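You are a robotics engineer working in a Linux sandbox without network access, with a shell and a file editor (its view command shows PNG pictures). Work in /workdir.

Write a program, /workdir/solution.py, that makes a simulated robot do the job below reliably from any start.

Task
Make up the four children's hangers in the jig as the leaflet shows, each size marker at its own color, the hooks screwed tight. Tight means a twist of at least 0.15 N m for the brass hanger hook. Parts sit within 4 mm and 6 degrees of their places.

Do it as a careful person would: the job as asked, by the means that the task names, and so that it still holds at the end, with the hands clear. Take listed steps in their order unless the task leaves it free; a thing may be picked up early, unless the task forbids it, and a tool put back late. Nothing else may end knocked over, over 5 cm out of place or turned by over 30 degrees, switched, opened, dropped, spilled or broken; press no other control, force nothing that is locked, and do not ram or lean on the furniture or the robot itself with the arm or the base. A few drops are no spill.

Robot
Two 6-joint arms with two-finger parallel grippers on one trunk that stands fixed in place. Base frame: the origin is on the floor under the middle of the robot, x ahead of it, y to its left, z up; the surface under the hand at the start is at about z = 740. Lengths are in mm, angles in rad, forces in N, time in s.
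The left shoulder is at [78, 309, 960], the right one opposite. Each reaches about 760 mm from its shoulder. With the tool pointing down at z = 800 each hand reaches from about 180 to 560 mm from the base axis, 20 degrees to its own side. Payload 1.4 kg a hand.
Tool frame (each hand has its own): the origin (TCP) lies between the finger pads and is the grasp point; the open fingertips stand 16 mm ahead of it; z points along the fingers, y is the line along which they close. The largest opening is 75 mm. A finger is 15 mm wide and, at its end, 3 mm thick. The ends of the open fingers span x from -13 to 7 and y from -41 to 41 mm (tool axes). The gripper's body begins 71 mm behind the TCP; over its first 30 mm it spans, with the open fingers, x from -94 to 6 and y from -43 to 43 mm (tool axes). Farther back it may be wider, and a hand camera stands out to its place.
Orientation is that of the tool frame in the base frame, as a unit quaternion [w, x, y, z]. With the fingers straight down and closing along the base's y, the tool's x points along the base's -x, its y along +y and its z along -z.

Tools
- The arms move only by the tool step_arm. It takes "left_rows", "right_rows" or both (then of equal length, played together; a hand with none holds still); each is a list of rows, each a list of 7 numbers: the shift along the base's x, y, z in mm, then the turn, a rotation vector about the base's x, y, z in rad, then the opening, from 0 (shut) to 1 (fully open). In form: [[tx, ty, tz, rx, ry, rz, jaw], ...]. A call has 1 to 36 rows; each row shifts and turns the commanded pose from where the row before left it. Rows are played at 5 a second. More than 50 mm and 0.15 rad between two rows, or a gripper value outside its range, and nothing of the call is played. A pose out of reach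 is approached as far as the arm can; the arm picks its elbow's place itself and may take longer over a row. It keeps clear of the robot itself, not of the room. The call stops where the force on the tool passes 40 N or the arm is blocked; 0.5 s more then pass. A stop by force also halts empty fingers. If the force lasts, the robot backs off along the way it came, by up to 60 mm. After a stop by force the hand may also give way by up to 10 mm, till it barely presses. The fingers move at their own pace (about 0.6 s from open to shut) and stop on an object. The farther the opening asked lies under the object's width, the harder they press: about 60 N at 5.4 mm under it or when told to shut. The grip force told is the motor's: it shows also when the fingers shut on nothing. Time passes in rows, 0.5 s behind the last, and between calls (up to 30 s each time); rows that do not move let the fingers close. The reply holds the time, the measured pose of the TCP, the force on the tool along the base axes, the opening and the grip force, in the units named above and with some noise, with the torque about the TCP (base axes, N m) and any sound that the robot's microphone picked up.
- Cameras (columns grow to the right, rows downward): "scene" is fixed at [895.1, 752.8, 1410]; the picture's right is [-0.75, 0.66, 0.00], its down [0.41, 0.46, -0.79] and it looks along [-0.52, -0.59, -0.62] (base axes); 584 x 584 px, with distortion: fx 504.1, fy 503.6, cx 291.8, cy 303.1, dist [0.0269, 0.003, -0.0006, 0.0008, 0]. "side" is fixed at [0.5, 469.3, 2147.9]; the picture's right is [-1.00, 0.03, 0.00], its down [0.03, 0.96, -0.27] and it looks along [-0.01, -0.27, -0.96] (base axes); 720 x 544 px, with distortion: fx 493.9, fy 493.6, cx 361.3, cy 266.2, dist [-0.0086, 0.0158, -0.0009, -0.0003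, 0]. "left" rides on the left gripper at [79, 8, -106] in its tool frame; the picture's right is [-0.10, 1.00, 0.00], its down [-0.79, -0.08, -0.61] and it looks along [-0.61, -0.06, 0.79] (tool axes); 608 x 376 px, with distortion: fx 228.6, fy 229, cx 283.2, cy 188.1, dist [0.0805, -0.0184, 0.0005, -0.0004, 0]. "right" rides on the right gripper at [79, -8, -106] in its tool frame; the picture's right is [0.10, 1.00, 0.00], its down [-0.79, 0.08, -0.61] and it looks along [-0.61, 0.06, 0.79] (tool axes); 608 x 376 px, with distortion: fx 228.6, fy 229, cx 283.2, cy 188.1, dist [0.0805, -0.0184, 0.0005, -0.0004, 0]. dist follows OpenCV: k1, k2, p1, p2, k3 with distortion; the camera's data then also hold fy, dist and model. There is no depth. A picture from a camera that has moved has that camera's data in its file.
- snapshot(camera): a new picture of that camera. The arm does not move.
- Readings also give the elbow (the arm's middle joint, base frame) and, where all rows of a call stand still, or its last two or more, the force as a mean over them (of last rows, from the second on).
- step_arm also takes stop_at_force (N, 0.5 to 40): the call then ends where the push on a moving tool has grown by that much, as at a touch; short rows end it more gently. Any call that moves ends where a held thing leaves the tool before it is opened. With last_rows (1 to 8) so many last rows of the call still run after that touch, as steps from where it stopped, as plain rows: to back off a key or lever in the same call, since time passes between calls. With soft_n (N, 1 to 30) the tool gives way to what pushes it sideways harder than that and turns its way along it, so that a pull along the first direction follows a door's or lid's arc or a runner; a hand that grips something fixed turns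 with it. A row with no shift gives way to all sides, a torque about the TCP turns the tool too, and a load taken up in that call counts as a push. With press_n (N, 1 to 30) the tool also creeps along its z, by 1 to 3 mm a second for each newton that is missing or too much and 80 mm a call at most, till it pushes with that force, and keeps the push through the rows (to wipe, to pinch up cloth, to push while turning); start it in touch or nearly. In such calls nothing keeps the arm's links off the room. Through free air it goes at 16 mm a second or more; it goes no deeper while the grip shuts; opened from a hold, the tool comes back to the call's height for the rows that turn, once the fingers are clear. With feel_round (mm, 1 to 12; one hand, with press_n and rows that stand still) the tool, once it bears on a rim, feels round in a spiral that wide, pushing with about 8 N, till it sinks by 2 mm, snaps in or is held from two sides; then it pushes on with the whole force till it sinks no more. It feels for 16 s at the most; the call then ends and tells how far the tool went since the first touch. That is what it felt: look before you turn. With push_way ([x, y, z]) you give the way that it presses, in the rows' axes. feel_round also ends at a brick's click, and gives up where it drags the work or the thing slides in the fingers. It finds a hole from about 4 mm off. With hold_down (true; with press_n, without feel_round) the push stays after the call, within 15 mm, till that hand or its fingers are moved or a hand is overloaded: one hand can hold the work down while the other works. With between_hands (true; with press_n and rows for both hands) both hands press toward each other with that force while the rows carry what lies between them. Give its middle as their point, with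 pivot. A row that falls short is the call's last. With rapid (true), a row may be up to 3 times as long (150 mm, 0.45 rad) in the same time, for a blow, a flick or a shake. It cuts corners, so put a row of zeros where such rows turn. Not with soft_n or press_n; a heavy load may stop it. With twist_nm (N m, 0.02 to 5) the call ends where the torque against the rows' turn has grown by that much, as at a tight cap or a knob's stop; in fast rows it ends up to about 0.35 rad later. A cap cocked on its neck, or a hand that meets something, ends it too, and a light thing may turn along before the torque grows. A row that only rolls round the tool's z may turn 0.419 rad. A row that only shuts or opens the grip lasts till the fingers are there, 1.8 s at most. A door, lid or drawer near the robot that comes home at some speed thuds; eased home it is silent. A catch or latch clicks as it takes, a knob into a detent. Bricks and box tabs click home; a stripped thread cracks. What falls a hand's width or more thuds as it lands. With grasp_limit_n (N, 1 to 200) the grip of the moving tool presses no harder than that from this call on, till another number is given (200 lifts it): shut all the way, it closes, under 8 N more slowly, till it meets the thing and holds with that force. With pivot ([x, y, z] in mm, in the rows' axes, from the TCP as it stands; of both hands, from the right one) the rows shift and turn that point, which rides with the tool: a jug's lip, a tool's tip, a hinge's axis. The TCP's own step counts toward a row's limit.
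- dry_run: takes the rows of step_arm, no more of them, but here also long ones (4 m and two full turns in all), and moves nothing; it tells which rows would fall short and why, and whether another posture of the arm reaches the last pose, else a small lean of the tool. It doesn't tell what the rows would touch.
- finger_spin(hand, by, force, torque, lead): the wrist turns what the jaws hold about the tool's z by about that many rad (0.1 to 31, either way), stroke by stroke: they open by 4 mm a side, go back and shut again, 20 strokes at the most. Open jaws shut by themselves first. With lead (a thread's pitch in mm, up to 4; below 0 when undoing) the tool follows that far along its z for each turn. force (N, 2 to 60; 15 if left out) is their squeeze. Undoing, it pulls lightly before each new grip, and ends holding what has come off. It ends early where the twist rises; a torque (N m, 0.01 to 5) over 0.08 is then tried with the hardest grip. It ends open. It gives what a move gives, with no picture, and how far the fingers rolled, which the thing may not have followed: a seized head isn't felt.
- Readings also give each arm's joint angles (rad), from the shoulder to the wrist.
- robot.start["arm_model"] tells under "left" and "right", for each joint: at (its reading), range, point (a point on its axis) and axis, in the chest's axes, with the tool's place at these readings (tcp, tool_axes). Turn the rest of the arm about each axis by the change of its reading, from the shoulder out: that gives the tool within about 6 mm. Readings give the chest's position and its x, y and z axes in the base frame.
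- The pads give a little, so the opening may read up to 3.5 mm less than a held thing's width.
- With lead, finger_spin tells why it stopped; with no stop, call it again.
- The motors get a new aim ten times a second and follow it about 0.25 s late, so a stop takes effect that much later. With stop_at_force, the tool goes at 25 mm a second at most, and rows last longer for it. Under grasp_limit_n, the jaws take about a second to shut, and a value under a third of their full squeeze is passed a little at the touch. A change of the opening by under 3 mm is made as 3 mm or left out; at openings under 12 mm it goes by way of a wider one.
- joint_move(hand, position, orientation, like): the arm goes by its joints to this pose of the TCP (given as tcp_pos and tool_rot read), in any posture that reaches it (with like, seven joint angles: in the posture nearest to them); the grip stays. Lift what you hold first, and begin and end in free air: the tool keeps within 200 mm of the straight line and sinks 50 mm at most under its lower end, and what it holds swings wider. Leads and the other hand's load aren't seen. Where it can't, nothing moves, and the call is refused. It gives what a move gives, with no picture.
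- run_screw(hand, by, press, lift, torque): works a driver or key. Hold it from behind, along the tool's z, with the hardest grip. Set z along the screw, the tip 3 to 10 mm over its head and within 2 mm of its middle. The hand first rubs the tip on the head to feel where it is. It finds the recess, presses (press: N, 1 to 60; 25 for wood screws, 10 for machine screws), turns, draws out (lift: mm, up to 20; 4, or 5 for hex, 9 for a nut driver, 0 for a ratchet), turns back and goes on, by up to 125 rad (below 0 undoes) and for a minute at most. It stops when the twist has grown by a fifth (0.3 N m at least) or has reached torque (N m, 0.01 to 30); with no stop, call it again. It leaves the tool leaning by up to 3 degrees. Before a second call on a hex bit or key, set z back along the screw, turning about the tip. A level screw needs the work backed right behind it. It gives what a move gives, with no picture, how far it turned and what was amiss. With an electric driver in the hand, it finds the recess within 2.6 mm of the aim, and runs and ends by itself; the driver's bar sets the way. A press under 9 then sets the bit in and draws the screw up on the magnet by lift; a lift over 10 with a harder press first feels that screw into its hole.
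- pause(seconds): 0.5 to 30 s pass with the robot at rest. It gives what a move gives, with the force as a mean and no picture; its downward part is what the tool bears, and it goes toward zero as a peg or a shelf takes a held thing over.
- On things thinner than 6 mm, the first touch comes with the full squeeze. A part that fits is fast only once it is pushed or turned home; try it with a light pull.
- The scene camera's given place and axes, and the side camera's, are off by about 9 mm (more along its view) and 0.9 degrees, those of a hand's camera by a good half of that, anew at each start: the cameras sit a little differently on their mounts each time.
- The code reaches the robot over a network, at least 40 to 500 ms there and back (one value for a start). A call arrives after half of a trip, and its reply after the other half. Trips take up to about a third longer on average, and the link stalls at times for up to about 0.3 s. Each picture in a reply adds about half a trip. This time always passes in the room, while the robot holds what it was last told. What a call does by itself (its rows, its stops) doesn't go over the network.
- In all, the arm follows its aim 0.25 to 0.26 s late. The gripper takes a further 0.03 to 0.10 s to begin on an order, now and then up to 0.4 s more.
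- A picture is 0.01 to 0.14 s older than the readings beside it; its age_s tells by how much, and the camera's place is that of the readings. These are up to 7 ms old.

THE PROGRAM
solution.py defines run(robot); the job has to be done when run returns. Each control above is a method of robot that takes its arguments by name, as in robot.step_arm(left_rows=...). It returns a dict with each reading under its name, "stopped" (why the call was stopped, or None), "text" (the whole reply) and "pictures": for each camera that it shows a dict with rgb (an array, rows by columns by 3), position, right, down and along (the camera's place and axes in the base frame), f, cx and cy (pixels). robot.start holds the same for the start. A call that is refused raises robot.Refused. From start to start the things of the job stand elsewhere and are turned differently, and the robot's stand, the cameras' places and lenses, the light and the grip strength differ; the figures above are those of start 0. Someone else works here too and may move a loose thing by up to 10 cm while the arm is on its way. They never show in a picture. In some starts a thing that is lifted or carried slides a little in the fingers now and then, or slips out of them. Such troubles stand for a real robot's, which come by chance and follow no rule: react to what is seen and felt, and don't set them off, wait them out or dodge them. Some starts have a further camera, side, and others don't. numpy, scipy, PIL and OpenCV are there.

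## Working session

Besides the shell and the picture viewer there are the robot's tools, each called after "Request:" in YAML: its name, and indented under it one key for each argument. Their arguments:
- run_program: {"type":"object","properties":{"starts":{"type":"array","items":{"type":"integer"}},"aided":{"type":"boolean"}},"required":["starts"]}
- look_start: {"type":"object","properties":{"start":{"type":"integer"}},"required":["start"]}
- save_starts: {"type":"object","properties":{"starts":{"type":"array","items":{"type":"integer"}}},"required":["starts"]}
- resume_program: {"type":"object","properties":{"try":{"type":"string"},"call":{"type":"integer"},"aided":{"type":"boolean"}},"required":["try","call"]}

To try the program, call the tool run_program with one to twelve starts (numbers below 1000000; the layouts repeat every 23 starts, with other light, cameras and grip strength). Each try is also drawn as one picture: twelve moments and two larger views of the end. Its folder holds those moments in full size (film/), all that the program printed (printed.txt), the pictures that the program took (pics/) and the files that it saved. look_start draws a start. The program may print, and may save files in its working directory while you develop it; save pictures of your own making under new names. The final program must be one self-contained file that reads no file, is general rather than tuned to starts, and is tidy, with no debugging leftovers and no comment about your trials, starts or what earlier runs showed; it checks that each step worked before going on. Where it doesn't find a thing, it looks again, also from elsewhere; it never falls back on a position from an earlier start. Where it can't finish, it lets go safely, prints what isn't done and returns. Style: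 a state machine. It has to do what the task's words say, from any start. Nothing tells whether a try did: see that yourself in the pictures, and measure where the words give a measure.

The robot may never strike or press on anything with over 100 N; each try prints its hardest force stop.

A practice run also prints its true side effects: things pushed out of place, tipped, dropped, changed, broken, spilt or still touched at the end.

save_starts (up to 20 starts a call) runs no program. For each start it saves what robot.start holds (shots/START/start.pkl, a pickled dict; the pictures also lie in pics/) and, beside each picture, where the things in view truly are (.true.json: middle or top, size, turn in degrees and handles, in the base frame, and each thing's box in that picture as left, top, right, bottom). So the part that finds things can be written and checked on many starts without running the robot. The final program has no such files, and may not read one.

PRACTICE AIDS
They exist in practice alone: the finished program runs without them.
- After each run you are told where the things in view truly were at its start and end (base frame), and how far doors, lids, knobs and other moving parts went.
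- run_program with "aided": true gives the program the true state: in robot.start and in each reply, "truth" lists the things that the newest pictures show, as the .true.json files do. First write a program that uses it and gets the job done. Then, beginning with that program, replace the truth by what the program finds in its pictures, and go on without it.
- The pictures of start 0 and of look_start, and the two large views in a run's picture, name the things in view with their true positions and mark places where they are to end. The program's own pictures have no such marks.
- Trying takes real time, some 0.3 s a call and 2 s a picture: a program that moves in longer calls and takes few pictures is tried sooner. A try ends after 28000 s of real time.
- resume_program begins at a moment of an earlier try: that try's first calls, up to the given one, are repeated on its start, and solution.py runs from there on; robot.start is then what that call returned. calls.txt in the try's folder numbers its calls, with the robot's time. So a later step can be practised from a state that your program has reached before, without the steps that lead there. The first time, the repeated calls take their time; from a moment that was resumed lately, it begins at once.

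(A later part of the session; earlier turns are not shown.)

```bash
cd /workdir && cat src/j_skills.py src/k_jig.py
```

```text
# ======================================================================================
# Looking closely, picking up, passing on and putting down
# ======================================================================================

AS_TAKEN = np.array([1.5, 0.3, 0.5, 0.7 * DEG, 1.5 * DEG, 0.7 * DEG])
SLID = np.array([5, 0.5, 5, 3 * DEG, 12 * DEG, 3 * DEG])
WIDE_SPANS = (10, 7, 4, 3, 2, 2)


def look_round(arm, point, distance=210.0, sides=(-40, 40)):
    """Aligned views of a point from several sides."""
    views = []
    arm.make_way(point)
    for side in sorted(sides, key=lambda s: abs(wrap(arm.bearing(point) + s * DEG - heading(-arm.tool[:3, 0])))):
        tool = arm.vantage(point, distance, arm.bearing(point) + side * DEG, 8 * DEG)
        if tool is not None and arm.route(tool) is not None:
            arm.travel(tool)
            views.append(arm.observe())
    return views


def look_again(arm, part):
    """Measure a part once more from where the hand is; it has to be about where it was."""
    view = arm.observe()
    spread = SAME_LEVEL / (6 if part.kind == "body" else 1)
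    frame, agreed = fit(*part.solid, [view], spread, arm.world.solids([part]), (5, 3, 2, 2))
    trace("  again", part.kind, agreed, apply(frame, part.shape.middle) - part.at, view.seen)
    if (agreed or 0) < 0.35:
        raise Setback("the %s is not where it was" % part.kind)
    part.put(shifted(part.pose, apply(frame, part.shape.middle) - part.at) if part.kind in DISCS else frame)


def look_at_load(arm, spread=AS_TAKEN):
    """Measure how the held part sits in the fingers, allowing for its having slid. Gives the view."""
    view = arm.observe()
    view.mask_gripper(2, load=False)
    shape, frame, axes = arm.held.shape, view.tool @ arm.hold, view.tool[:3, :3]
    fits = [fit(shape, frame, [view], spread, (), (4, 3, 2, 2), axes), fit(shape, frame, [view], SLID, (), WIDE_SPANS, axes)]
    if (fits[0][1] or 0) < 0.5:
        fits += [fit(shape, turned_about(frame, view.tool[:3, 3], turn(axes[:, 1] * angle * DEG)), [view], SLID, (), WIDE_SPANS, axes)
                 for angle in (-12, 12, -25, 25)]
    trace("  load", arm.held.kind, arm.opening, [(round(q or 0, 2), show_in(view.tool, frame, f)) for f, q in fits[:2]], len(fits))
    frame, agreed = max(fits, key=lambda result: (result[1] or 0) + (0.3 if arm.held.kind == "body" else 0.12) * (result is fits[0]))
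    if (agreed or 0) < 0.3:
        raise Setback("the %s does not sit in the fingers as it should" % arm.held.kind)
    arm.hold = inverse(view.tool) @ frame
    view.load = shape, arm.hold
    view.mask_gripper(3)
    return view


def descend(arm, tool, height):
    """Come in to a pose; the last piece begins from a corrected place."""
    above = shifted(tool, way_in(tool) * height)
    arm.line(above)
    arm.settle(above, 0.7)
    if arm.push(-way_in(tool) * height, 4.0, rest=1) or apart(arm.tool, tool)[0] > 5.5:
        raise Setback("something is in the way of the fingers")
    arm.settle(tool, 0.8, 2)


def grasp(arm, part, grip, frame):
    """Shut the fingers on a part that has this pose, and make sure that they hold it."""
    missed = inverse(arm.tool) @ frame @ grip.local
    arm.shut(SQUEEZE[part.kind])
    trace("  grasp", part.kind, missed[:3, 3], arm.opening, arm.force)
    if not max(1.8, grip.width - 3.5) < arm.opening < grip.width + 2.5:
        raise Setback("the fingers missed the %s" % part.kind)
    arm.take(part, shifted(grip.hold, missed[:3, 3] * (1, 0, 1)))


def pick(arm, part, grip):
    tool = part.pose @ grip.local
    trace("pick", arm.hand, part.kind, part.at, round(tilt_of(part.pose) / DEG), round(grip.cost, 1), tool[:3, 2], grip.opening)
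    arm.make_way(part.at)
    arm.jaws(grip.opening)
    arm.travel(shifted(tool, way_in(tool) * HOVER))
    look_again(arm, part)
    descend(arm, part.pose @ grip.local, 18.0)
    if not grip.firm:
        arm.push(-EZ * 2.5)
    grasp(arm, part, grip, part.pose)
    back_off(arm, HOVER if grip.firm else 2 * HOVER)
    if grip.firm:
        look_at_load(arm)


def let_go(arm, anchor, slot=None, spare=14.0):
    part, frame, arm.held = arm.held, arm.tool @ arm.hold, None
    part.put(frame, anchor)
    part.slot = slot
    arm.jaws(arm.opening + spare)


def back_off(arm, height=HOVER):
    """Lift the hand straight out as far as the arm can; for the rest of the height it is drawn in too."""
    way = way_in(arm.aim)
    straight = max([up for up in np.linspace(0, height, 9) if arm.room(shifted(arm.aim, way * up)) > 0.02], default=0.0)
    above = arm.raised(shifted(arm.aim, way * straight), height - straight) if straight < height else None
    arm.follow([shifted(arm.command, way * straight)] + ([] if above is None else [forward(arm.hand, above)[0]]), 10.0, rest=1)


def set_down(arm, firm=True):
    """Put the held part on a free spot, upright if that can be done."""
    world, part = arm.world, arm.held
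    tool = rack_pose(arm) if part.kind == "body" else None
    if tool is None:
        tool = resting_pose(arm, part, arm.hold, arm.opening + 14, free_spots(world, part))
    if tool is None:
        raise Setback("there is no place to put the %s down" % part.kind)
    trace("set down", part.kind, tool[:3, 3], tool[:3, 2], round(tilt_of(tool @ arm.hold) / DEG))
    frame = tool @ arm.hold
    arm.make_way(tool[:3, 3])
    arm.travel(shifted(tool, way_in(tool) * (HOVER if firm else 2 * HOVER)))
    if firm:
        look_at_load(arm)
        tool = shifted(tool, EZ * (lowest([(part.shape, frame)]) - lowest([(part.shape, tool @ arm.hold)])))
    descend(arm, tool if firm else shifted(tool, EZ * 2), 8.0)
    let_go(arm, "mat")
    part.put(at_rest(world, part.kind, part.pose))
    back_off(arm)


def other_hand_error(view, arm):
    """The small shift from where the arm's fingers are believed to be to where this view shows them."""
    fingers = Group([(FINGERS[side], pose(EY * side * arm.opening / 2)) for side in (-1, 1)])
    frame, agreed = fit(fingers, arm.tool, [view], np.array([4, 4, 4] + [0.5 * DEG] * 3), [], (8, 5, 3, 2, 2))
    trace("  other hand", agreed, frame[:3, 3] - arm.tool[:3, 3])
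    return (frame[:3, 3] - arm.tool[:3, 3]) * ((agreed or 0) > 0.4)


def hand_over(giver, taker, tool, grip):
    """Pass the held part from hand to hand, and measure from the side how the taker has it."""
    part = giver.held
    trace("hand over", tool[:3, 3], tool[:3, 2], (tool @ giver.hold @ grip.local)[:3, 2])
    giver.make_way(tool[:3, 3])
    giver.travel(tool)
    taker.jaws(grip.opening)
    before = giver.tool @ giver.hold @ grip.local @ pose(-EZ * 28)
    taker.travel(before)
    taker.settle(before, 1.0)
    view = look_at_load(giver)
    frame = shifted(giver.tool @ giver.hold, -other_hand_error(view, taker))
    taker.line(frame @ grip.local, 6.0)
    taker.settle(frame @ grip.local, 1.0, 2)
    grasp(taker, part, grip, frame)
    giver.held = None
    giver.jaws(giver.opening + 22)
    giver.line(giver.aim @ pose(-EZ * 35), 10.0)
    giver.jaws(WIDEST)
    view = giver.observe()
    fingers = shifted(taker.tool, other_hand_error(view, taker))
    frame, agreed = fit(part.shape, fingers @ taker.hold, [view], SLID / 2, hand_solids(taker.hand, fingers, taker.opening), WIDE_SPANS[1:], fingers[:3, :3])
    trace("  from the side", agreed, show_in(fingers, fingers @ taker.hold, frame))
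    if (agreed or 0) > 0.4:
        taker.hold = inverse(fingers) @ frame
    giver.park()


def rake(arm, part):
    """Draw a hook that lies beyond reach nearer, with the shut fingers in its loop. Tells whether there was a way."""
    world, base, options = arm.world, arm_base(arm.hand) * (1, 1, 0), []
    centre = apply(part.pose, EZ * LOOP_CENTRE) * (1, 1, 0)
    obstacles, floor = world.keep_out + world.solids([part]), float(world.ground(centre))
    gap_way = unit(part.pose[:3, :3] @ (0.5, 0, -0.87))
    for swing, length in itertools.product(range(-60, 61, 15), (30, 50, 75, 100, 130)):
        way = level(arm.bearing(centre) + math.pi + swing * DEG)
        track = centre + np.outer(np.linspace(0, length + 8, 12), way)
        gain = norm(centre - base) - norm(track[-1] - base)
        if (world.ground(track, 10) <= floor).all() and gain > 15:
            for pitch, roll in itertools.product((25, 35, 43, 50, 56), (0, 90, -90)):
                tool = pad_at(centre + way * 7, tool_axes(arm.bearing(centre), pitch * DEG) @ turn(EZ * roll * DEG), 0)
                tool[2, 3] += floor + 0.5 - lowest(hand_solids(arm.hand, tool, 0)[:2])
                options.append((pitch / 10 - gain / 20 + 4 * max(0, way @ gap_way - 0.5) + strain(arm, tool), (tool, way * length)))
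    best = cheapest(options, lambda o: max(crowding(arm, shifted(o[0], o[1] * share), 0.0, obstacles, heights=(0,)) for share in (0, 0.5, 1)))
    if best is None:
        return False
    tool, stroke = best
    trace("rake", tool[:3, 3], tool[:3, 2], stroke)
    arm.shut(20)
    arm.travel(shifted(tool, EZ * 30))
    arm.settle(shifted(tool, EZ * 30), 1.0)
    before = part.at
    look_again(arm, part)
    tool = shifted(tool, (part.at - before) * (1, 1, 0))
    arm.line(shifted(tool, EZ * 8))
    arm.settle(shifted(tool, EZ * 8), 0.8)
    arm.line(shifted(tool, -EZ * 2.5), 4.0, rest=1)
    arm.line(shifted(tool, stroke - EZ * 2.5), 6.0, rest=1)
    arm.line(shifted(tool, stroke * (1 - 6 / norm(stroke)) + EZ * HOVER), 10.0)
    part.put(shifted(part.pose, stroke))
    return True


# ======================================================================================
# Drawing the jig to where the left hand can turn a hook over each of its slots
# ======================================================================================

def distance_to_boxes(points, places, half):
    """For each place (x, y, yaw) of a rectangle, how near the nearest of the points is."""
    dx, dy = points[:, 0] - places[:, :1], points[:, 1] - places[:, 1:2]
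    cos, sin = np.cos(places[:, 2:]), np.sin(places[:, 2:])
    return np.hypot(np.maximum(np.abs(dx * cos + dy * sin) - half[0], 0), np.maximum(np.abs(dy * cos - dx * sin) - half[1], 0)).min(1)


def better_jig_place(world):
    """A pose worth drawing the jig to; None if it stands well enough."""
    frame = world.fixture("jig")
    now = np.array([frame[0, 3], frame[1, 3], heading(frame[:3, 0])])
    things = np.vstack([apply(part.pose, part.shape.points[::len(part.shape.points) // 25 + 1]) for part in world.loose()])
    rims = np.vstack([world.footprint("rack"), world.footprint("mat"), things])

    def plate_room(places):
        return distance_to_boxes(rims, places, SHAPES["jig"].high)

    def drawback(places):
        studs = places[:, None, :2] + np.array(SLOTS)[:, None] * np.c_[np.cos(places[:, 2]), np.sin(places[:, 2])][:, None]
        reach = np.linalg.norm(studs - arm_base("left")[:2], axis=2)
        margin = places[:, 0] - world.edge
        overhang = np.abs(np.c_[np.cos(places[:, 2]), np.sin(places[:, 2])]) @ SHAPES["jig"].high[:2] - margin
        faults = [(reach.max(1) - 412) / 7, (230 - reach.min(1)) / 10, (70 - margin) / 5, (overhang + 5) / 15,
                  (12 - plate_room(places)) / 5, (45 - distance_to_boxes(things, places, (105, 130))) / 16]
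        return (np.maximum(faults, 0) ** 2).sum(0)

    def blocked(place):
        return np.inf if plate_room(np.linspace(now, place, 16)).min() < min(5.0, plate_room(now[None])[0] - 1) else 0.0

    options, bearable = [], drawback(now[None])[0] - 5
    for swing in np.arange(-75, 76, 7.5) * DEG:
        places = np.array([(x, y, now[2] + swing) for x in np.arange(280, 500, 8) for y in np.arange(80, 340, 8)])
        costs = drawback(places) + np.linalg.norm(places[:, :2] - now[:2], axis=1) / 100 + abs(swing) / (30 * DEG)
        options += [pair for pair in zip(costs, places) if pair[0] < bearable]
    best = cheapest(options, blocked)
    trace("jig at", now / (1, 1, DEG), drawback(now[None]), "to", None if best is None else (best / (1, 1, DEG), drawback(best[None])), "edge", world.edge)
    return None if best is None else flat_pose(best[0], best[1], TABLE, best[2])


def draw_jig(arm, goal):
    """Take the jig by a pair of its walls and slide it over the table."""
    world, options = arm.world, []
    start, obstacles = world.fixture("jig"), world.solids(["jig"])
    for x, y, side, pitch in itertools.product(SLOTS, (0, -20, 20), (1, -1), (0, 10, 20, 30)):
        local = pad_at(np.array([x, y, JIG_TOP - 12]), tool_axes(side * math.pi / 2, pitch * DEG), 16)
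        effort = max(strain(arm, blend(start, goal, share) @ local) for share in (0, 0.5, 1))
        options.append((abs(x) / 40 + abs(y) / 40 + pitch / 10 + effort, local))
    local = cheapest(options, lambda local: max(crowding(arm, frame @ local, 42.0, obstacles) for frame in (start, goal)))
    if local is None:
        raise Setback("the jig cannot be reached")
    arm.jaws(42.0)
    arm.travel(shifted(start @ local, EZ * 45))
    if arm.observe().seen.get("jig", 0) < 0.3:
        raise Setback("the jig is not where it was")
    descend(arm, world.fixture("jig") @ local, 34.0)
    arm.shut(70)
    if abs(arm.opening - WALLS) > 4:
        raise Setback("the fingers missed the jig")
    length, angle = apart(start, goal)
    count, lead = math.ceil(max(length / 14, angle / (4 * DEG))), np.r_[0, 0, 2.0, 0, 0, 0]
    for step in range(1, count + 10):
        wanted = arm.as_read(blend(start, goal, min(1.0, step / count)) @ local)
        if arm.follow([pose(wanted[:3, 3] + lead[:3], turn(lead[3:]) @ wanted[:3, :3])], 6.0, rest=1):
            break
        behind = np.r_[wanted[:3, 3] - arm.read[:3, 3], turn_vector(wanted[:3, :3] @ arm.read[:3, :3].T)]
        trace("  drag", step, behind / [1, 1, 1, DEG, DEG, DEG], lead / [1, 1, 1, DEG, DEG, DEG], arm.force, arm.moment)
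        if step >= count and norm(behind[:2]) < 6 and abs(behind[5]) < 3 * DEG:
            break
        lead += 0.45 * behind
        lead *= np.repeat([min(1.0, 90 / norm(lead[:3])), min(1.0, 0.7 / norm(lead[3:]))], 3)
    arm.follow([arm.read], 15.0, rest=2)
    frame = arm.tool @ inverse(local)
    world.rig.place("jig", SHAPES["jig"], (frame[0, 3], frame[1, 3], heading(frame[:3, 0])), Rig.PLACE / 2)
    arm.jaws(42.0)
    back_off(arm, 45.0)


def find_jig_again(arm):
    """Measure the jig where it is believed to be, or else search round there."""
    world = arm.world
    before = world.fixture("jig")
    views = look_round(arm, before[:3, 3] + EZ * 20, 270.0, (-55, 0, 50))
    trace("jig seen", [view.seen for view in views], show(before, world.fixture("jig")))
    if views and np.median([view.seen.get("jig", 0) for view in views]) > 0.38:
        return
    if not find_fixture(world, "jig", views, (before[1, 3] - 150, before[1, 3] + 150)):
        raise Setback("the jig is not to be seen")
    x, y, yaw = world.rig.values[world.rig.fixtures["jig"]]
    world.rig.place("jig", SHAPES["jig"], (x, y, heading(before[:3, 0]) + wrap(yaw - heading(before[:3, 0]), math.pi)), Rig.PLACE / 5)
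    for view in views:
        world.learn(view)
```

```bash
cd /workdir && cat src/l_mount.py src/m_job.py
```

```text
# ======================================================================================
# Putting a hanger together
# ======================================================================================

# Heights of the parts' origins over the body's foot when they are home.
SEATS = {"body": 0.0, "ring": BODY_TOP + 4.2, **dict.fromkeys(COLOURS, BODY_TOP + 16.7), "hook": BODY_TOP + 24.8}
HOPS = [(0, 0)] + [tuple(level(angle * DEG)[:2] * radius) for radius, angles in (
    (2.0, (0, 180, 60, 240, 120, 300)), (3.7, (0, 180, 30, 210, 150, 330, 90, 270, 60, 240, 120, 300))) for angle in angles]
TWIST = 0.27
IN_SLOT = np.array([4, 4, 2, 3 * DEG, 3 * DEG, 2 * DEG])


def hanger(world, slot, count=4):
    """The lowest parts of a hanger as one shape, and its pose."""
    parts = world.stack(slot)[:count]
    frame = parts[0].pose
    return Group([(part.shape, inverse(frame) @ part.pose) for part in parts]), frame


def measure_hanger(world, slot, views, spread=IN_SLOT, spans=WIDE_SPANS):
    """Move a hanger to where the views show it. Gives the share of its edges that agree."""
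    parts, (shape, before) = world.stack(slot), hanger(world, slot)
    frame, agreed = max((fit(shape, before, views, spread, world.solids(parts), some) for some in (spans, spans[-3:])), key=lambda r: r[1] or 0)
    if (agreed or 0) > 0.35:
        for part in parts:
            part.put(frame @ inverse(before) @ part.pose)
    trace("  hanger", slot, agreed, "moved", apply(frame, EZ * STUD_TOP) - apply(before, EZ * STUD_TOP), "off", slot_error(world, slot) / [1, 1, 1, DEG, DEG, DEG])
    return agreed or 0.0


def slot_error(world, slot):
    """How the hanger is off its place, at the height of the stud's tip."""
    body = world.stack(slot)[0].pose
    place = max(slot_poses(world, slot), key=lambda frame: frame[:3, 0] @ body[:3, 0])
    return difference(place @ pose(EZ * STUD_TOP), body @ pose(EZ * STUD_TOP))


def look_at_hanger(arm, slot, sides=(-55, 0, 55)):
    return look_round(arm, apply(slot_poses(arm.world, slot)[0], EZ * 70), 185.0, sides)


def hold_over(arm, slot, height):
    """Bring the held part over its place and measure it there. Gives the pose at which it is to meet that place."""
    world, kind = arm.world, arm.held.kind
    tool = mounting_pose(arm, kind, arm.hold, slot)
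    if tool is None:
        raise Setback("the %s cannot be brought to its place as it is held" % kind)
    base = world.fixture("jig") if kind == "body" else world.stack(slot)[0].pose
    local = inverse(base) @ tool @ arm.hold
    arm.travel(shifted(tool, EZ * height))
    view = look_at_load(arm)
    if view.seen.get("jig", 1) < 0.25:
        raise Setback("the jig is not where it was")
    if kind != "body" and measure_hanger(world, slot, [view], IN_SLOT / 8, (3, 2, 2)) < 0.3:
        raise Setback("the hanger is not where it was")
    return (world.fixture("jig") if kind == "body" else world.stack(slot)[0].pose) @ local @ inverse(arm.hold)


def hop_to(arm, tool, hop, height):
    """Stand still over a pose, off it by so much toward the camera and to the side."""
    toward = unit(tool[:3, 0] * (1, 1, 0))
    above = shifted(tool, toward * hop[0] + np.cross(EZ, toward) * hop[1] + EZ * height)
    arm.line(above)
    arm.settle(above, 0.45)


def sink(arm, tool, depth):
    """Aim so far under the pose. Gives how far under it the hand has got."""
    arm.push(EZ * (tool[2, 3] - depth - arm.aim[2, 3]), 3.0, rest=1)
    return tool[2, 3] - arm.tool[2, 3]


def lower_into_slot(arm, tool):
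    near = shifted(tool, EZ * 4)
    arm.line(near, 5.0)
    arm.settle(near, 0.5, 3)
    depth = sink(arm, tool, 2.0)
    trace("  seated", arm.tool[:3, 3] - tool[:3, 3], arm.force)
    return depth


def seat_body(arm, slot):
    tool = hold_over(arm, slot, 48.0)
    for aside in (0, 2, -2, 4, -4):
        hop_to(arm, tool, (0, aside), 31.0)
        if sink(arm, tool, -18.0) > -22.0:
            lower_into_slot(arm, tool)
            let_go(arm, "jig", slot)
            return back_off(arm, 50.0)
        arm.push(EZ * 13)
    raise Setback("the body does not go into its slot")


def thread_disc(arm, slot):
    """Feel for the stud with the disc's hole, and slide the disc down it."""
    kind = arm.held.kind
    for hops in (HOPS[:7], HOPS):
        tool = hold_over(arm, slot, 32.0)
        for hop in hops:
            hop_to(arm, tool, hop, 2.5)
            first = sink(arm, tool, 4.0)
            second = sink(arm, tool, 7.0) if first > 0.8 else first
            trace("  hop", np.array(hop), first, second, arm.tool[:2, 3] - tool[:2, 3], arm.force)
            if second - first > 1.5 and second > 3.5:
                sink(arm, tool, STUD_TOP + SHAPES[kind].high[2] - SEATS[kind] - 0.5)
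                trace("  down", arm.tool[:3, 3] - tool[:3, 3], arm.force)
                let_go(arm, "jig", slot, 12.0)
                return back_off(arm)
            sink(arm, tool, -4.0)
        sink(arm, tool, -15.0)
    raise Setback("the %s does not go onto the stud" % kind)


def lifts_hanger(arm, slot):
    """Raise the held hook a little and see whether the hanger comes along, as it does once the thread has taken."""
    world, low = arm.world, arm.tool[2, 3]
    arm.push(EZ * (low + 9.5 - arm.aim[2, 3]), 4.0, rest=1)
    rise, view, (shape, frame) = arm.tool[2, 3] - low, arm.observe(), hanger(world, slot)
    spread = np.array([0.7, 0.7, 0.7, 1.5 * DEG, 1.5 * DEG, DEG])
    left, lifted = (fit(shape, shifted(frame, EZ * z), [view], spread, world.solids(world.stack(slot)), (2.5, 2, 2))[1] or 0 for z in (0, rise))
    trace("  lift test", rise, left, lifted)
    return lifted > max(left, 0.3)


def start_hook(arm, slot):
    """Set the hook's nut on the stud and turn it until the thread holds it."""
    world = arm.world
    for hops in (HOPS[:3], HOPS[:7], HOPS[7:15]):
        tool = hold_over(arm, slot, 14.0)
        tip = apply(tool, arm.hold[:3, 3])
        for hop in hops:
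            hop_to(arm, tool, np.array(hop) * 1.3, 3.0)
            depth = sink(arm, tool, 5.0)
            trace("  hop", np.array(hop), depth, apply(arm.tool, arm.hold[:3, 3]) - tip, arm.force)
            if lifts_hanger(arm, slot):
                sink(arm, tool, depth + 2.0)
                angles = itertools.takewhile(lambda a: arm.room(turned_about(arm.aim, tip, turn(-EZ * a))) > 0.1, np.arange(50, 171, 10) * DEG)
                arm.spin(tip, -max(angles, default=40 * DEG), -0.4)
                part = arm.held
                let_go(arm, "jig", slot, 22.0)
                body = world.stack(slot)[0].pose
                return part.put(body @ flat_pose(0, 0, STUD_TOP - 1.5, heading(body[:3, :3].T @ part.pose[:3, 0])))
        sink(arm, tool, -12.0)
    raise Setback("the hook's thread does not take")


def tighten(arm, point, idle):
    """Turn on in small steps. Tells whether the twist has grown to what is asked."""
    twists = [0.0]
    while len(twists) < 16 and arm.room(turned_about(arm.aim, point, turn(-EZ * 3 * DEG))) > 0.03:
        arm.spin(point, -2.5 * DEG)
        arm.push(np.zeros(3), rest=1)
        twists.append(arm.twist() - idle)
        if np.mean(twists[-2:]) > TWIST:
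            break
    trace("   twist", twists, idle)
    return np.mean(twists[-2:]) > TWIST


def screw_hook(arm, slot):
    """Turn the hook home by half turns, gripping its loop anew for each."""
    world, grips = arm.world, list(loop_grips((8,)))
    hook, idle = world.stack(slot)[-1], [0.05]
    for stroke in range(24):
        point = hook.pose[:3, 3]
        frame = flat_pose(*point, heading(hook.pose[:3, 0]))
        frame[:3, 3] += apply(hook.pose, EZ * LOOP_CENTRE) - apply(frame, EZ * LOOP_CENTRE)

        def swing(tool):
            return wrap(heading(-tool[:3, 0]) - arm.bearing(point))

        grip = min(grips, key=lambda g: abs(swing(frame @ g.local) - 12 * DEG))
        tool = frame @ grip.local
        if apart(arm.aim, tool)[0] > 12:
            arm.jaws(grip.opening)
            arm.travel(shifted(tool, EZ * 25))
        else:
            arm.jaws(53.0)
            arm.push(EZ * 1.5)
            arm.spin(point, swing(tool) - swing(arm.aim))
        arm.line(tool)
        arm.settle(tool, 0.8, 2)
        arm.shut(SQUEEZE["hook"])
        if not 1.8 < arm.opening < WIRE + 2.5:
            raise Setback("the fingers missed the hook's loop")
        stopped = arm.spin(point, -88 * DEG - swing(tool), -1.5, twist_nm=0.2)
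        hook.tight = bool(stopped) and tighten(arm, point, np.median(idle))
        turned = swing(arm.tool) - swing(tool)
        trace("  stroke", stroke, round(swing(tool) / DEG), round(turned / DEG), arm.twist(), arm.force, arm.tool[:3, 3] - tool[:3, 3])
        hook.put(hook.pose @ flat_pose(0, 0, turned / (2 * math.pi), turned))
        if hook.tight:
            arm.follow([arm.read], 5.0)
            arm.jaws(grip.opening)
            return back_off(arm, 30.0)
        idle += [] if stopped else [min(0.12, arm.twist())]
    raise Setback("the hook does not get tight")


def measure_on_stud(world, part, views):
    """How far above its seat a ring, marker or hook is; None if the views do not show it on the stud."""
    body, best = world.stack(part.slot)[0].pose, (0.0, None)
    yaw = heading(body[:3, :3].T @ part.pose[:3, 0])
    yaws = yaw + np.arange(0, 360, 20) * DEG if part.kind == "hook" else [yaw]
    spread = np.array([0.8, 0.8, 3, 2 * DEG, 2 * DEG, 10 * DEG])
    for angle, height in itertools.product(yaws, (0, 4)):
        frame, agreed = fit(part.shape, body @ flat_pose(0, 0, SEATS[part.kind] + height, angle), views, spread, world.solids([part]))
        best = max(best, (agreed or 0, frame), key=lambda result: result[0])
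        if best[0] > 0.7:
            break
    trace("  on stud", part.kind, best[0], None if best[1] is None else (inverse(body) @ best[1])[:3, 3] - EZ * SEATS[part.kind])
    if best[0] < 0.35:
        return None
    local = inverse(body) @ best[1]
    part.put(body @ flat_pose(0, 0, local[2, 3], heading(local[:3, 0])))
    return local[2, 3] - SEATS[part.kind]


def straighten(arm, slot):
    """Lift a finished hanger a little by its hook and set it down in the middle of its slot."""
    world = arm.world
    parts = world.stack(slot)
    body, hook = parts[0].pose, parts[-1]
    place = max(slot_poses(world, slot), key=lambda frame: frame[:3, 0] @ body[:3, 0])
    grip = best_grip(arm, hook, list(loop_grips((0, 8, 15))))
    if grip is None:
        raise Setback("the hanger cannot be reached")
    tool = hook.pose @ grip.local
    arm.jaws(grip.opening)
    arm.travel(shifted(tool, EZ * 25))
    arm.observe()
    descend(arm, tool, 16.0)
    arm.shut(SQUEEZE["hook"])
    lower_into_slot(arm, place @ inverse(body) @ arm.tool)
    for part in parts:
        part.put(place @ inverse(body) @ part.pose)
    arm.jaws(grip.opening)
    back_off(arm, 30.0)


# ======================================================================================
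# The job, as a state machine
# ======================================================================================

# Each arm first looks at these y from above, then at (y, yaw, pitch, roll) from many sides.
OVERVIEW = {"left": (520, 380, 230), "right": (-200, -60, 60)}
TOUR = {"left": [(480, 70, 0, 0), (480, 30, 20, 20), (400, -20, -12, -15), (200, -70, 5, -10), (60, -45, 25, 0),
                 (200, -10, -12, 18), (200, 60, 5, 0), (300, 0, 30, 0)],
        "right": [(120, 75, 10, 0), (100, 40, 25, 15), (-60, 25, -12, -18), (-100, 75, 0, 0), (-100, 0, 25, 0),
                  (-200, -20, -10, 18), (-150, -70, 5, 0), (-80, -40, 20, -15)]}
FIXTURES = {"jig": ("left", (0, 400)), "rack": ("left", (250, 800)), "mat": ("right", (-400, 150))}
LAYERS = ("body", "ring", "size marker", "hook")
PATIENCE = 14


class Job:
    """Each state does one step, checks it, and returns the next state. A Setback leads to the state `recover`."""

    def __init__(self, robot):
        self.robot, self.world = robot, World()
        self.left, self.right = (Arm(robot, hand, self.world) for hand in HANDS)
        self.resume = self.survey
        self.kind = self.slot = self.part = None
        self.attempts, self.given_up, self.inspected = collections.Counter(), set(), set()

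    def run(self, state):
        while state:
            try:
                state = state()
            except (Setback, self.robot.Refused) as setback:
                print("Setback: %s." % setback)
                self.attempts["setbacks"] += 1
                state = self.recover if self.attempts["setbacks"] < 6 * PATIENCE else None

    def tires_of(self, what, patience=PATIENCE):
        self.attempts[what] += 1
        return self.attempts[what] > patience

    def nearer_arm(self, point):
        return self.left if point[1] > 40 else self.right

    def survey(self):
        """Look the table over with both hand cameras, calibrate the arms on the fixtures, and find the parts."""
        if self.tires_of("survey", 3):
            return self.finish
        world, shift = self.world, 25 * (self.attempts["survey"] - 1)
        own, views = [], {hand: [] for hand in HANDS}
        for arm in (self.left, self.right):
            arm.jaws(WIDEST)
            sights = [((420, y), 330, (0, 0, 0)) for y in OVERVIEW[arm.hand]] + [((460, y), 290, angles) for y, *angles in TOUR[arm.hand]]
            for (x, y), distance, angles in sights:
                tool = arm.vantage(np.array([x + shift, y, TABLE]), distance + shift, *np.array(angles) * DEG)
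                if tool is not None:
                    own += [arm.look()] * (arm.jaw > 0)
                    arm.travel(tool)
                    if arm.jaw > 0:
                        own.append(arm.look())
                        arm.shut(20)
                    views[arm.hand].append(arm.look())
            arm.park()
        every = views["left"] + views["right"]
        for view in own:
            world.rig.learn(view, ["fingers"])
        for name, (hand, within) in FIXTURES.items():
            if not (name in world.rig.fixtures or find_fixture(world, name, views[hand][:3], within) or find_fixture(world, name, views[hand][3:], within)):
                raise Setback("the %s is not to be seen" % name)
        for view in every:
            world.learn(view)
        world.white = {hand: table_hue(views[hand]) for hand in HANDS}
        world.rig.refresh(every)
        if not read_patches(world, every):
            raise Setback("the colour patches are not to be seen")
        for view in own:
            world.rig.learn(view, ["fingers"])
        for view in every:
            world.learn(view)
        world.rig.refresh(every)
        for y in RACK_SLOTS:
            world.add("body", "rack", world.fixture("rack") @ pose((0, y, PLATE)))
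        take_stock(world, [view for view in every if min(view.seen.values(), default=0) > 0.4])
        world.mark_bounds(every)
        self.left.margin = self.right.margin = 0.06
        trace("survey", world.patches, world.edge, [{k: round(q, 2) for k, q in view.seen.items()} for view in every[::4]])
        trace(" | ".join("%s %s %d %.2f" % (part.kind, part.at.round(), tilt_of(part.pose) / DEG, part.grade) for part in world.parts))
        self.resume = self.place_jig
        return self.place_jig

    def place_jig(self):
        if self.attempts["jig"]:
            find_jig_again(self.left)
        goal = better_jig_place(self.world)
        if goal is None or self.tires_of("jig", 5):
            self.resume = self.choose
            return self.choose
        draw_jig(self.left, goal)
        return self.place_jig

    def needs(self):
        """What is still to be mounted, as (layer, slot), in the leaflet's order and the far slots first."""
        world = self.world
        for layer in range(len(LAYERS)):
            origin = world.fixture("rack")[:3, 3] if layer == 0 else arm_base("left")
            for slot in sorted(range(len(SLOTS)), key=lambda k: -norm(slot_poses(world, k)[0][:3, 3] - origin)):
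                stack = world.stack(slot)
                if len(stack) <= layer or not stack[layer].done:
                    yield layer, slot

    def choose(self):
        world = self.world
        need = next((need for need in self.needs() if need[1] not in self.given_up), None)
        if need is None:
            return self.inspect
        layer, self.slot = need
        if self.tires_of(need):
            self.given_up.add(self.slot)
            return self.choose
        self.kind = world.patches[self.slot] if layer == 2 else LAYERS[layer]
        trace("==", self.kind, self.slot, self.attempts[need])
        if len(world.stack(self.slot)) > layer:
            self.part = world.stack(self.slot)[layer]
            return self.check
        goal = slot_poses(world, self.slot)[0][:3, 3] if layer == 0 else arm_base("left")
        self.part = min(world.loose(self.kind), default=None,
                        key=lambda part: norm(part.at - goal) / 100 + part.trials + 3 * (part.grade < SURE) - 2 * (part is self.part))
        return self.seek if self.part is None else self.fetch

    def seek(self):
        """Look for a missing part: first where one was last lost, then all over the table."""
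        world, random = self.world, np.random.default_rng(self.attempts["seek"])
        self.attempts["seek"] += 1
        places = [np.r_[x, y, TABLE] + np.r_[random.uniform(-40, 40, 2), 0] for x in (370, 590) for y in (-260, -80, 90, 270, 480)]
        if world.last_loss is not None:
            near = np.r_[world.last_loss[:2], TABLE]
            places = [near] + sorted(places, key=lambda place: norm(place - near))
        for place in places:
            take_stock(world, look_round(self.nearer_arm(place), place, 270.0, (-45, 0, 45)), [self.kind], place)
            if world.loose(self.kind):
                break
        return self.choose

    def fetch(self):
        """Get the part into the left hand as it is to be mounted, or else bring it a step nearer to that."""
        world, part, slot, left, right = self.world, self.part, self.slot, self.left, self.right
        handy = upright(part) and norm((part.at - arm_base("left"))[:2]) < 530
        take_stock(world, look_round(left if handy else self.nearer_arm(part.at), part.at), [part.kind], part.at)
        if part not in world.parts:
            return self.choose
        if upright(part):
            grip = best_grip(left, part, mounting_grips(part.kind), lambda g: mounting_pose(left, part.kind, g.hold, slot) is not None)
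            if grip:
                pick(left, part, grip)
                return self.mount
        grip = best_grip(right, part, offering_grips(part.kind), lambda g: meeting(right, left, part.kind, g.hold, slot) is not None)
        if grip:
            pick(right, part, grip)
            return self.pass_on
        spots = free_spots(world, part)[:3]
        for arm in sorted((left, right), key=lambda arm: arm is not self.nearer_arm(part.at)):
            grip = best_grip(arm, part, carrying_grips(world, part), lambda g: resting_pose(arm, part, g.hold, g.opening, spots) is not None)
            if grip:
                arm.make_way(spots[0])
                pick(arm, part, grip)
                set_down(arm, grip.firm)
                return self.choose
        if part.kind == "hook" and rake(self.nearer_arm(part.at), part):
            return self.choose
        raise Setback("there is no way to take the %s" % part.kind)

    def pass_on(self):
        plan = meeting(self.right, self.left, self.kind, self.right.hold, self.slot)
        if plan is None:
            raise Setback("the %s cannot be passed on as it is held" % self.kind)
        hand_over(self.right, self.left, *plan)
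        return self.mount

    def mount(self):
        self.left.make_way(slot_poses(self.world, self.slot)[0][:3, 3])
        {"body": seat_body, "hook": start_hook}.get(self.kind, thread_disc)(self.left, self.slot)
        self.part.grade = 1.0
        return self.screw if self.kind == "hook" else self.check

    def screw(self):
        screw_hook(self.left, self.slot)
        return self.check

    def check(self):
        """Look at the part just mounted. One that is not home counts as loose again; a hook is screwed on."""
        world, part, slot = self.world, self.part, self.slot
        views = look_at_hanger(self.left, slot, (-55, 0, 55) if part.kind in ("body", "hook") else (-45, 45))
        if part.kind == "body":
            seen, error = measure_hanger(world, slot, views) > 0.35, slot_error(world, slot)
            part.done = seen and norm(error[:3]) < 2.5 + 0.4 * part.trials and norm(error[3:]) < 4 * DEG
        else:
            measure_on_stud(world, part, views)
            measure_hanger(world, slot, views, IN_SLOT / 2)
            height = measure_on_stud(world, part, views)
            seen = height is not None
            part.done = seen and height < 2.5 and (part.tight or part.kind != "hook")
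        if not seen:
            world.lose(part, part.at)
        elif not part.done and part.kind == "hook":
            return self.screw
        elif not part.done:
            part.slot, part.trials = None, part.trials + 1
        return self.choose

    def inspect(self):
        """Look at each finished hanger once more, and straighten one that has shifted in its slot."""
        world = self.world
        for slot in set(range(len(SLOTS))) - self.given_up - self.inspected:
            self.part = None
            measure_hanger(world, slot, look_at_hanger(self.left, slot))
            error = slot_error(world, slot)
            if norm(error[:3]) < 2.2 and norm(error[3:]) < 3 * DEG:
                self.inspected.add(slot)
            elif self.tires_of(("inspect", slot), 3):
                self.inspected.add(slot)
                if norm(error[:3]) > 4 or norm(error[3:]) > 6 * DEG:
                    print("Not done: the hanger at the %s patch does not sit straight." % world.patches[slot])
            else:
                straighten(self.left, slot)
            return self.inspect
        return self.finish

    def free_hands(self):
        """Put down what is held, open what is shut on something, and lift the hands."""
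        for arm in (self.right, self.left):
            if arm.held and not self.tires_of(("put down", self.attempts["setbacks"] // 3), 2):
                back_off(arm, 25.0)
                set_down(arm)
            if arm.held:
                self.world.lose(arm.held, arm.tool[:3, 3])
                arm.held = None
            if arm.jaw == 0:
                arm.jaws(arm.opening + 16)
            if arm.clearance(arm.tool, self.world.solids(), enough=25.0) < 25:
                back_off(arm)

    def recover(self):
        if self.part:
            self.part.trials += 1
        self.free_hands()
        if self.resume == self.choose and self.left.observe().seen.get("jig", 1) < 0.3:
            find_jig_again(self.left)
        return self.resume

    def finish(self):
        self.resume = self.finish
        self.free_hands()
        self.right.park()
        self.left.park()

    def report(self):
        if not self.world.patches:
            return print("Not done: the jig, the rack and the mat were not all found, so nothing was mounted.")
        for layer, slot in self.needs():
            print("Not done: the %s at the %s patch." % (LAYERS[layer], self.world.patches[slot]))
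        if not any(self.needs()):
            print("All four hangers are made up.")


def run(robot):
    job = Job(robot)
    job.run(job.survey)
    job.report()
```

```bash
cd /workdir && ls runs | tail -12; cat exp/rec.py; grep -n "Setback\|==" runs/021_start1/trace.txt | head -60; grep "survey\| | " runs/021_start1/trace.txt | cut -c1-900
```

```text
019_start18
020_start18
020_start2
020_start4
021_start0
021_start1
021_start11
021_start3
021_start4
021_start7
021_start8
021_start9


import glob, os, pickle, time, traceback
np.set_printoptions(suppress=True,precision=1,linewidth=400)
def show(a,b): return difference(a,b)/[1,1,1,DEG,DEG,DEG]
def show_in(tool,a,b): return np.r_[tool[:3,:3].T@(b[:3,3]-a[:3,3]),tool[:3,:3].T@turn_vector(b[:3,:3]@a[:3,:3].T)/DEG]
TRACE=[]
def fmt(x):
    if isinstance(x,(float,np.floating)): return '%.2f'%x
    if isinstance(x,dict): return '{'+' '.join(f'{k}:{fmt(v)}' for k,v in x.items())+'}'
    if isinstance(x,(list,tuple)): return '('+' '.join(map(fmt,x))+')'
    return ' '.join(str(x).split()) if isinstance(x,np.ndarray) else str(x)
def trace(*a):
    r=Rec.one
    with open('trace.txt','a') as f: f.write(f'{r.n:4d} '+' '.join(map(fmt,a))+'\n')
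class Rec:
    one=None
    def __init__(s,robot):
        Rec.one=s; s.r=robot; s.start=robot.start; s.Refused=robot.Refused; s.n=0; s.t=robot.start.get('t',0); s.log=[]; s.keep(robot.start,'start',{})
    def keep(s,o,name,kw):
        s.log.append(dict(o,call=name,kw=kw,n=s.n,pictures={c:{k:v for k,v in p.items() if k!='rgb'} for c,p in (o.get('pictures') or {}).items()}))
    def __getattr__(s,name):
        def f(**kw):
            s.n+=1; o=getattr(s.r,name)(**kw); s.keep(o,name,kw); s.last=o; s.t=o.get('t',s.t)
            for line in o.get('text','').split('\n'):
                if any(w in line.lower() for w in ('sound','heard','thud','click','crack')): trace('SOUND',line[:200])
            return o
        return f
    def save(s): pickle.dump(s.log,open('log.pkl','wb'))
def dump(job,name):
    w=job.world; r=job.robot; ix=lambda p: w.parts.index(p) if p in w.parts else None
    os.makedirs('st',exist_ok=True)
    pickle.dump(dict(rig={k:q for k,q in vars(w.rig).items() if k!='shapes'},world={k:q for k,q in vars(w).items() if k not in('rig','arms','parts','keep_out')},
      keep_out=[(s.low,s.high,p) for s,p in w.keep_out],state=name,resume=job.resume.__name__,part=ix(job.part),
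      job={k:q for k,q in vars(job).items() if k not in('robot','world','left','right','resume','part')},
      parts=[{k:q for k,q in vars(p).items() if k not in('shape','rig')} for p in w.parts],n=r.n,number=next(View.numbers),
      arms={h:dict({k:q for k,q in vars(a).items() if k not in('robot','world','rig','held')},held=ix(a.held)) for h,a in w.arms.items()}),open(f'st/{r.n:04d}_{name}.pkl','wb'))
def restore(job,f):
    w=job.world; s=pickle.load(open(f,'rb')); vars(w.rig).update(s['rig']); w.rig.shapes={n:SHAPES[n] for n in w.rig.fixtures}; vars(w).update(s['world'])
    w.keep_out=[(Shape([box(*np.c_[a,b].ravel(),None,200)]),p) for a,b,p in s['keep_out']]
    for d in s['parts']:
        p=Part('ring',w.rig,'mat',np.eye(4),0); vars(p).update(d,shape=SHAPES[d['kind']]); w.parts.append(p)
    for h,d in s['arms'].items(): vars(w.arms[h]).update(d); w.arms[h].held=None if d['held'] is None else w.parts[d['held']]
    vars(job).update(s['job']); job.resume=getattr(job,s['resume']); job.part=None if s['part'] is None else w.parts[s['part']]
    View.numbers=itertools.count(s['number']+1); job.robot.n=s['n']
    return getattr(job,s['state'])
def wrap_states(job,until):
    def wrapped(name,f):
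        def g(self):
            if name not in('survey','choose'): dump(self,name)
            trace('STATE',name,round(self.robot.t),'cpu',round(time.process_time()))
            if until(self,name): return None
            try: return f(self)
            except (Setback,self.robot.Refused) as e: trace('SETBACK',e,[fr.name for fr in traceback.extract_tb(e.__traceback__)][2:]); raise
        g.__name__=name; return g
    for name in ('survey','place_jig','choose','seek','fetch','pass_on','mount','screw','check','inspect','recover','finish'):
        setattr(Job,name,wrapped(name,getattr(Job,name)))
def run(robot):
    robot=Rec(robot); wrap_states(None,UNTIL); job=Job(robot); state=job.survey
    try:
        if robot.t>0: state=restore(job,RESUME)
        BEFORE(job); job.run(state); job.report()
    except Exception: trace(traceback.format_exc()); traceback.print_exc(limit=-2)
    finally: robot.save(); trace('END',round(robot.t),'cpu',round(time.process_time()))
UNTIL=lambda job,name: job.attempts['setbacks']>12
BEFORE=lambda job: None
RESUME=None
45: 110 == body 3 1
60: 149 == body 2 1
75: 183 == body 1 1
89: 219 == body 0 1
102: 253 == ring 3 1
112: 277 == ring 3 2
129: 306 == ring 2 1
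148: 336 == ring 1 1
158: 363 == ring 1 2
175: 393 == ring 0 1
184: 399 == ring 0 2
193: 404 == ring 0 3
202: 409 == ring 0 4
211: 414 == ring 0 5
220: 419 == ring 0 6
229: 424 == ring 0 7
238: 429 == ring 0 8
247: 434 == ring 0 9
256: 439 == ring 0 10
265: 444 == ring 0 11
274: 449 == ring 0 12
283: 454 == ring 0 13
   0 STATE survey 0 cpu 1
  72 survey (pink yellow green blue) 308.00 ({jig:0.65 rack:0.95} {jig:0.56 rack:0.97} {jig:0.84 rack:0.82 mat:0.83} {jig:0.78 rack:0.85 mat:0.81} {jig:0.76 rack:0.94 mat:0.84} {mat:0.87})
  72 body [500. 375. 795.] 0 0.84 | body [495. 415. 795.] 0 0.90 | body [491. 455. 795.] 0 0.83 | body [487. 495. 795.] 0 0.83 | ring [ 529. -305.  751.] 26 0.96 | ring [383. -34. 751.] 24 0.95 | ring [510. -80. 753.] 0 0.94 | ring [ 369. -200.  749.] 18 0.89 | pink [ 477. -209.  756.] 0 0.87 | yellow [504. -22. 751.] 31 0.78 | green [ 489. -251.  756.] 0 0.77 | blue [ 494. -162.  756.] 0 0.89 | hook [622. -84. 748.] 87 0.90 | hook [750. -94. 743.] 94 0.75 | hook [ 528. -228.  753.] 95 0.69 | hook [ 582. -250.  751.] 98 0.65
```

```bash
cd /workdir && cat tmp/a5.py; head -60 tmp/layouts.txt | cut -c1-400
```

```text
from dev import *
for run,n in (('020_start2',1403),('020_start4',1590)):
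    j=job_at(run,n,'fetch'); w=j.world; arm=j.right; part=j.part; F=part.pose
    print(run,'nut',apply(F,EZ*8),'loop',apply(F,EZ*57),'mat local',apply(inverse(w.fixture('mat')),apply(F,[EZ*8,EZ*57])),'ground',w.ground(apply(F,EZ*8)),'keep',[(s.high) for s,_ in w.keep_out],'reach',norm((apply(F,EZ*8)-arm_base('right'))[:2]))
    ob=w.keep_out+w.solids([part]); C=collections.Counter()
    for g in nut_grips():
        T=F@g.local
        if T[2,2]>-.6: continue
        if strain(arm,T)==np.inf: C['reach']+=1; continue
        if arm.room(shifted(T,way_in(T)*HOVER))<arm.margin: C['hover']+=1; continue
        if w.headroom(hand_solids('right',T,g.opening))<.3: C['ground']+=1; continue
        if crowding(arm,T,g.opening,ob,g.width)==np.inf: C['crowd']+=1; continue
        C['ok']+=1
    print(C)
== start 0 ['scene', 'left', 'right', 'side']
   blue size marker [380.0, -73.0, 748.0] 124.0 0 [740.0, 756.0] 
   brass hanger hook [556.0, -176.0, 753.0] -174.0 95 [743.0, 763.0] 
   brass hanger hook [575.0, -41.0, 788.0] 7.0 0 [748.0, 828.0] 
   brass hanger hook [583.0, -106.0, 788.0] 7.0 0 [748.0, 828.0] 
   cedar ring [442.0, -68.0, 752.0] 45.0 0 [748.0, 757.0] 
   cedar ring [484.0, -132.0, 752.0] -72.0 0 [748.0, 757.0] 
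   cedar ring [523.0, -62.0, 752.0] -166.0 0 [748.0, 757.0] 
   cedar ring [603.0, -285.0, 749.0] -7.0 16 [739.0, 759.0] 
   green size marker [548.0, -274.0, 756.0] 159.0 0 [748.0, 764.0] 
   hanger body [519.0, 485.0, 795.0] 1.0 0 [748.0, 842.0] 
   hanger body [520.0, 445.0, 795.0] 1.0 0 [748.0, 842.0] 
   hanger body [521.0, 365.0, 795.0] 1.0 0 [748.0, 842.0] 
   hanger body [521.0, 405.0, 795.0] 1.0 0 [748.0, 842.0] 
   hanger jig [508.0, 170.0, 771.0] -90.0 0 [740.0, 802.0] [280.0, 140.0, 62.0]
   pink size marker [499.0, -183.0, 756.0] -113.0 0 [748.0, 764.0] 
   yellow size marker [520.0, 7.0, 750.0] -175.0 90 [736.0, 763.0] 
== start 1 ['scene', 'left', 'right', 'side']
   blue size marker [506.0, -141.0, 756.0] 16.0 0 [748.0, 764.0] 
   brass hanger hook [544.0, -205.0, 753.0] 91.0 95 [743.0, 763.0] 
   brass hanger hook [630.0, -58.0, 749.0] -69.0 87 [740.0, 758.0] 
   brass hanger hook [759.0, -62.0, 745.0] 70.0 95 [735.0, 755.0] 
   cedar ring [384.0, -185.0, 750.0] -158.0 18 [738.0, 761.0] 
   cedar ring [390.0, -18.0, 752.0] 176.0 25 [740.0, 764.0] 
   cedar ring [518.0, -59.0, 752.0] 42.0 0 [748.0, 757.0] 
   cedar ring [547.0, -282.0, 752.0] -24.0 27 [737.0, 766.0] 
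   green size marker [505.0, -230.0, 756.0] 99.0 0 [748.0, 764.0] 
   hanger body [470.0, 513.0, 795.0] 8.0 0 [748.0, 842.0] 
   hanger body [476.0, 474.0, 795.0] 8.0 0 [748.0, 842.0] 
   hanger body [482.0, 434.0, 795.0] 8.0 0 [748.0, 842.0] 
   hanger body [488.0, 394.0, 795.0] 8.0 0 [748.0, 842.0] 
   hanger jig [485.0, 210.0, 771.0] -12.0 0 [740.0, 802.0] [280.0, 140.0, 62.0]
   pink size marker [491.0, -189.0, 756.0] -36.0 0 [748.0, 764.0] 
   yellow size marker [510.0, 0.0, 752.0] -166.0 31 [738.0, 766.0] 
== start 2 ['scene', 'left', 'right', 'side']
   blue size marker [395.0, -160.0, 756.0] 44.0 0 [748.0, 764.0] 
   brass hanger hook [518.0, -228.0, 788.0] 0.0 0 [748.0, 828.0] 
   brass hanger hook [557.0, -55.0, 750.0] 152.0 102 [734.0, 766.0] 
   brass hanger hook [572.0, -140.0, 745.0] 168.0 95 [735.0, 755.0] 
   cedar ring [329.0, -194.0, 749.0] -99.0 15 [739.0, 758.0] 
   cedar ring [344.0, -81.0, 752.0] 164.0 0 [748.0, 757.0] 
   cedar ring [485.0, -270.0, 752.0] -78.0 0 [748.0, 757.0] 
   cedar ring [499.0, -46.0, 749.0] 36.0 15 [738.0, 760.0] 
   green size marker [423.0, -267.0, 756.0] 64.0 0 [748.0, 764.0] 
   hanger body [421.0, 342.0, 795.0] -3.0 0 [748.0, 842.0] 
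   hanger body [423.0, 382.0, 795.0] -3.0 0 [748.0, 842.0] 
   hanger body [426.0, 422.0, 795.0] -3.0 0 [748.0, 842.0] 
   hanger body [428.0, 462.0, 795.0] -3.0 0 [748.0, 842.0] 
   hanger jig [462.0, 193.0, 771.0] -9.0 0 [740.0, 802.0] [280.0, 140.0, 62.0]
   pink size marker [485.0, -191.0, 756.0] 101.0 0 [748.0, 764.0] 
   yellow size marker [475.0, -114.0, 756.0] 124.0 0 [748.0, 764.0] 
== start 3 ['scene', 'left', 'right', 'side']
   blue size marker [525.0, -39.0, 756.0] 99.0 0 [748.0, 764.0] 
   brass hanger hook [587.0, -48.0, 752.0] 54.0 97 [739.0, 766.0] 
   brass hanger hook [591.0, 12.0, 751.0] 145.0 101 [732.0, 769.0] 
   brass hanger hook [607.0, -132.0, 750.0] 101.0 102 [734.0, 766.0] 
   cedar ring [381.0, -129.0, 749.0] -149.0 16 [738.0, 760.0] 
   cedar ring [387.0, -221.0, 751.0] -111.0 21 [738.0, 763.0] 
   cedar ring [476.0, -126.0, 752.0] 34.0 0 [748.0, 757.0] 
   cedar ring [544.0, -243.0, 749.0] 180.0 16 [740.0, 758.0] 
```

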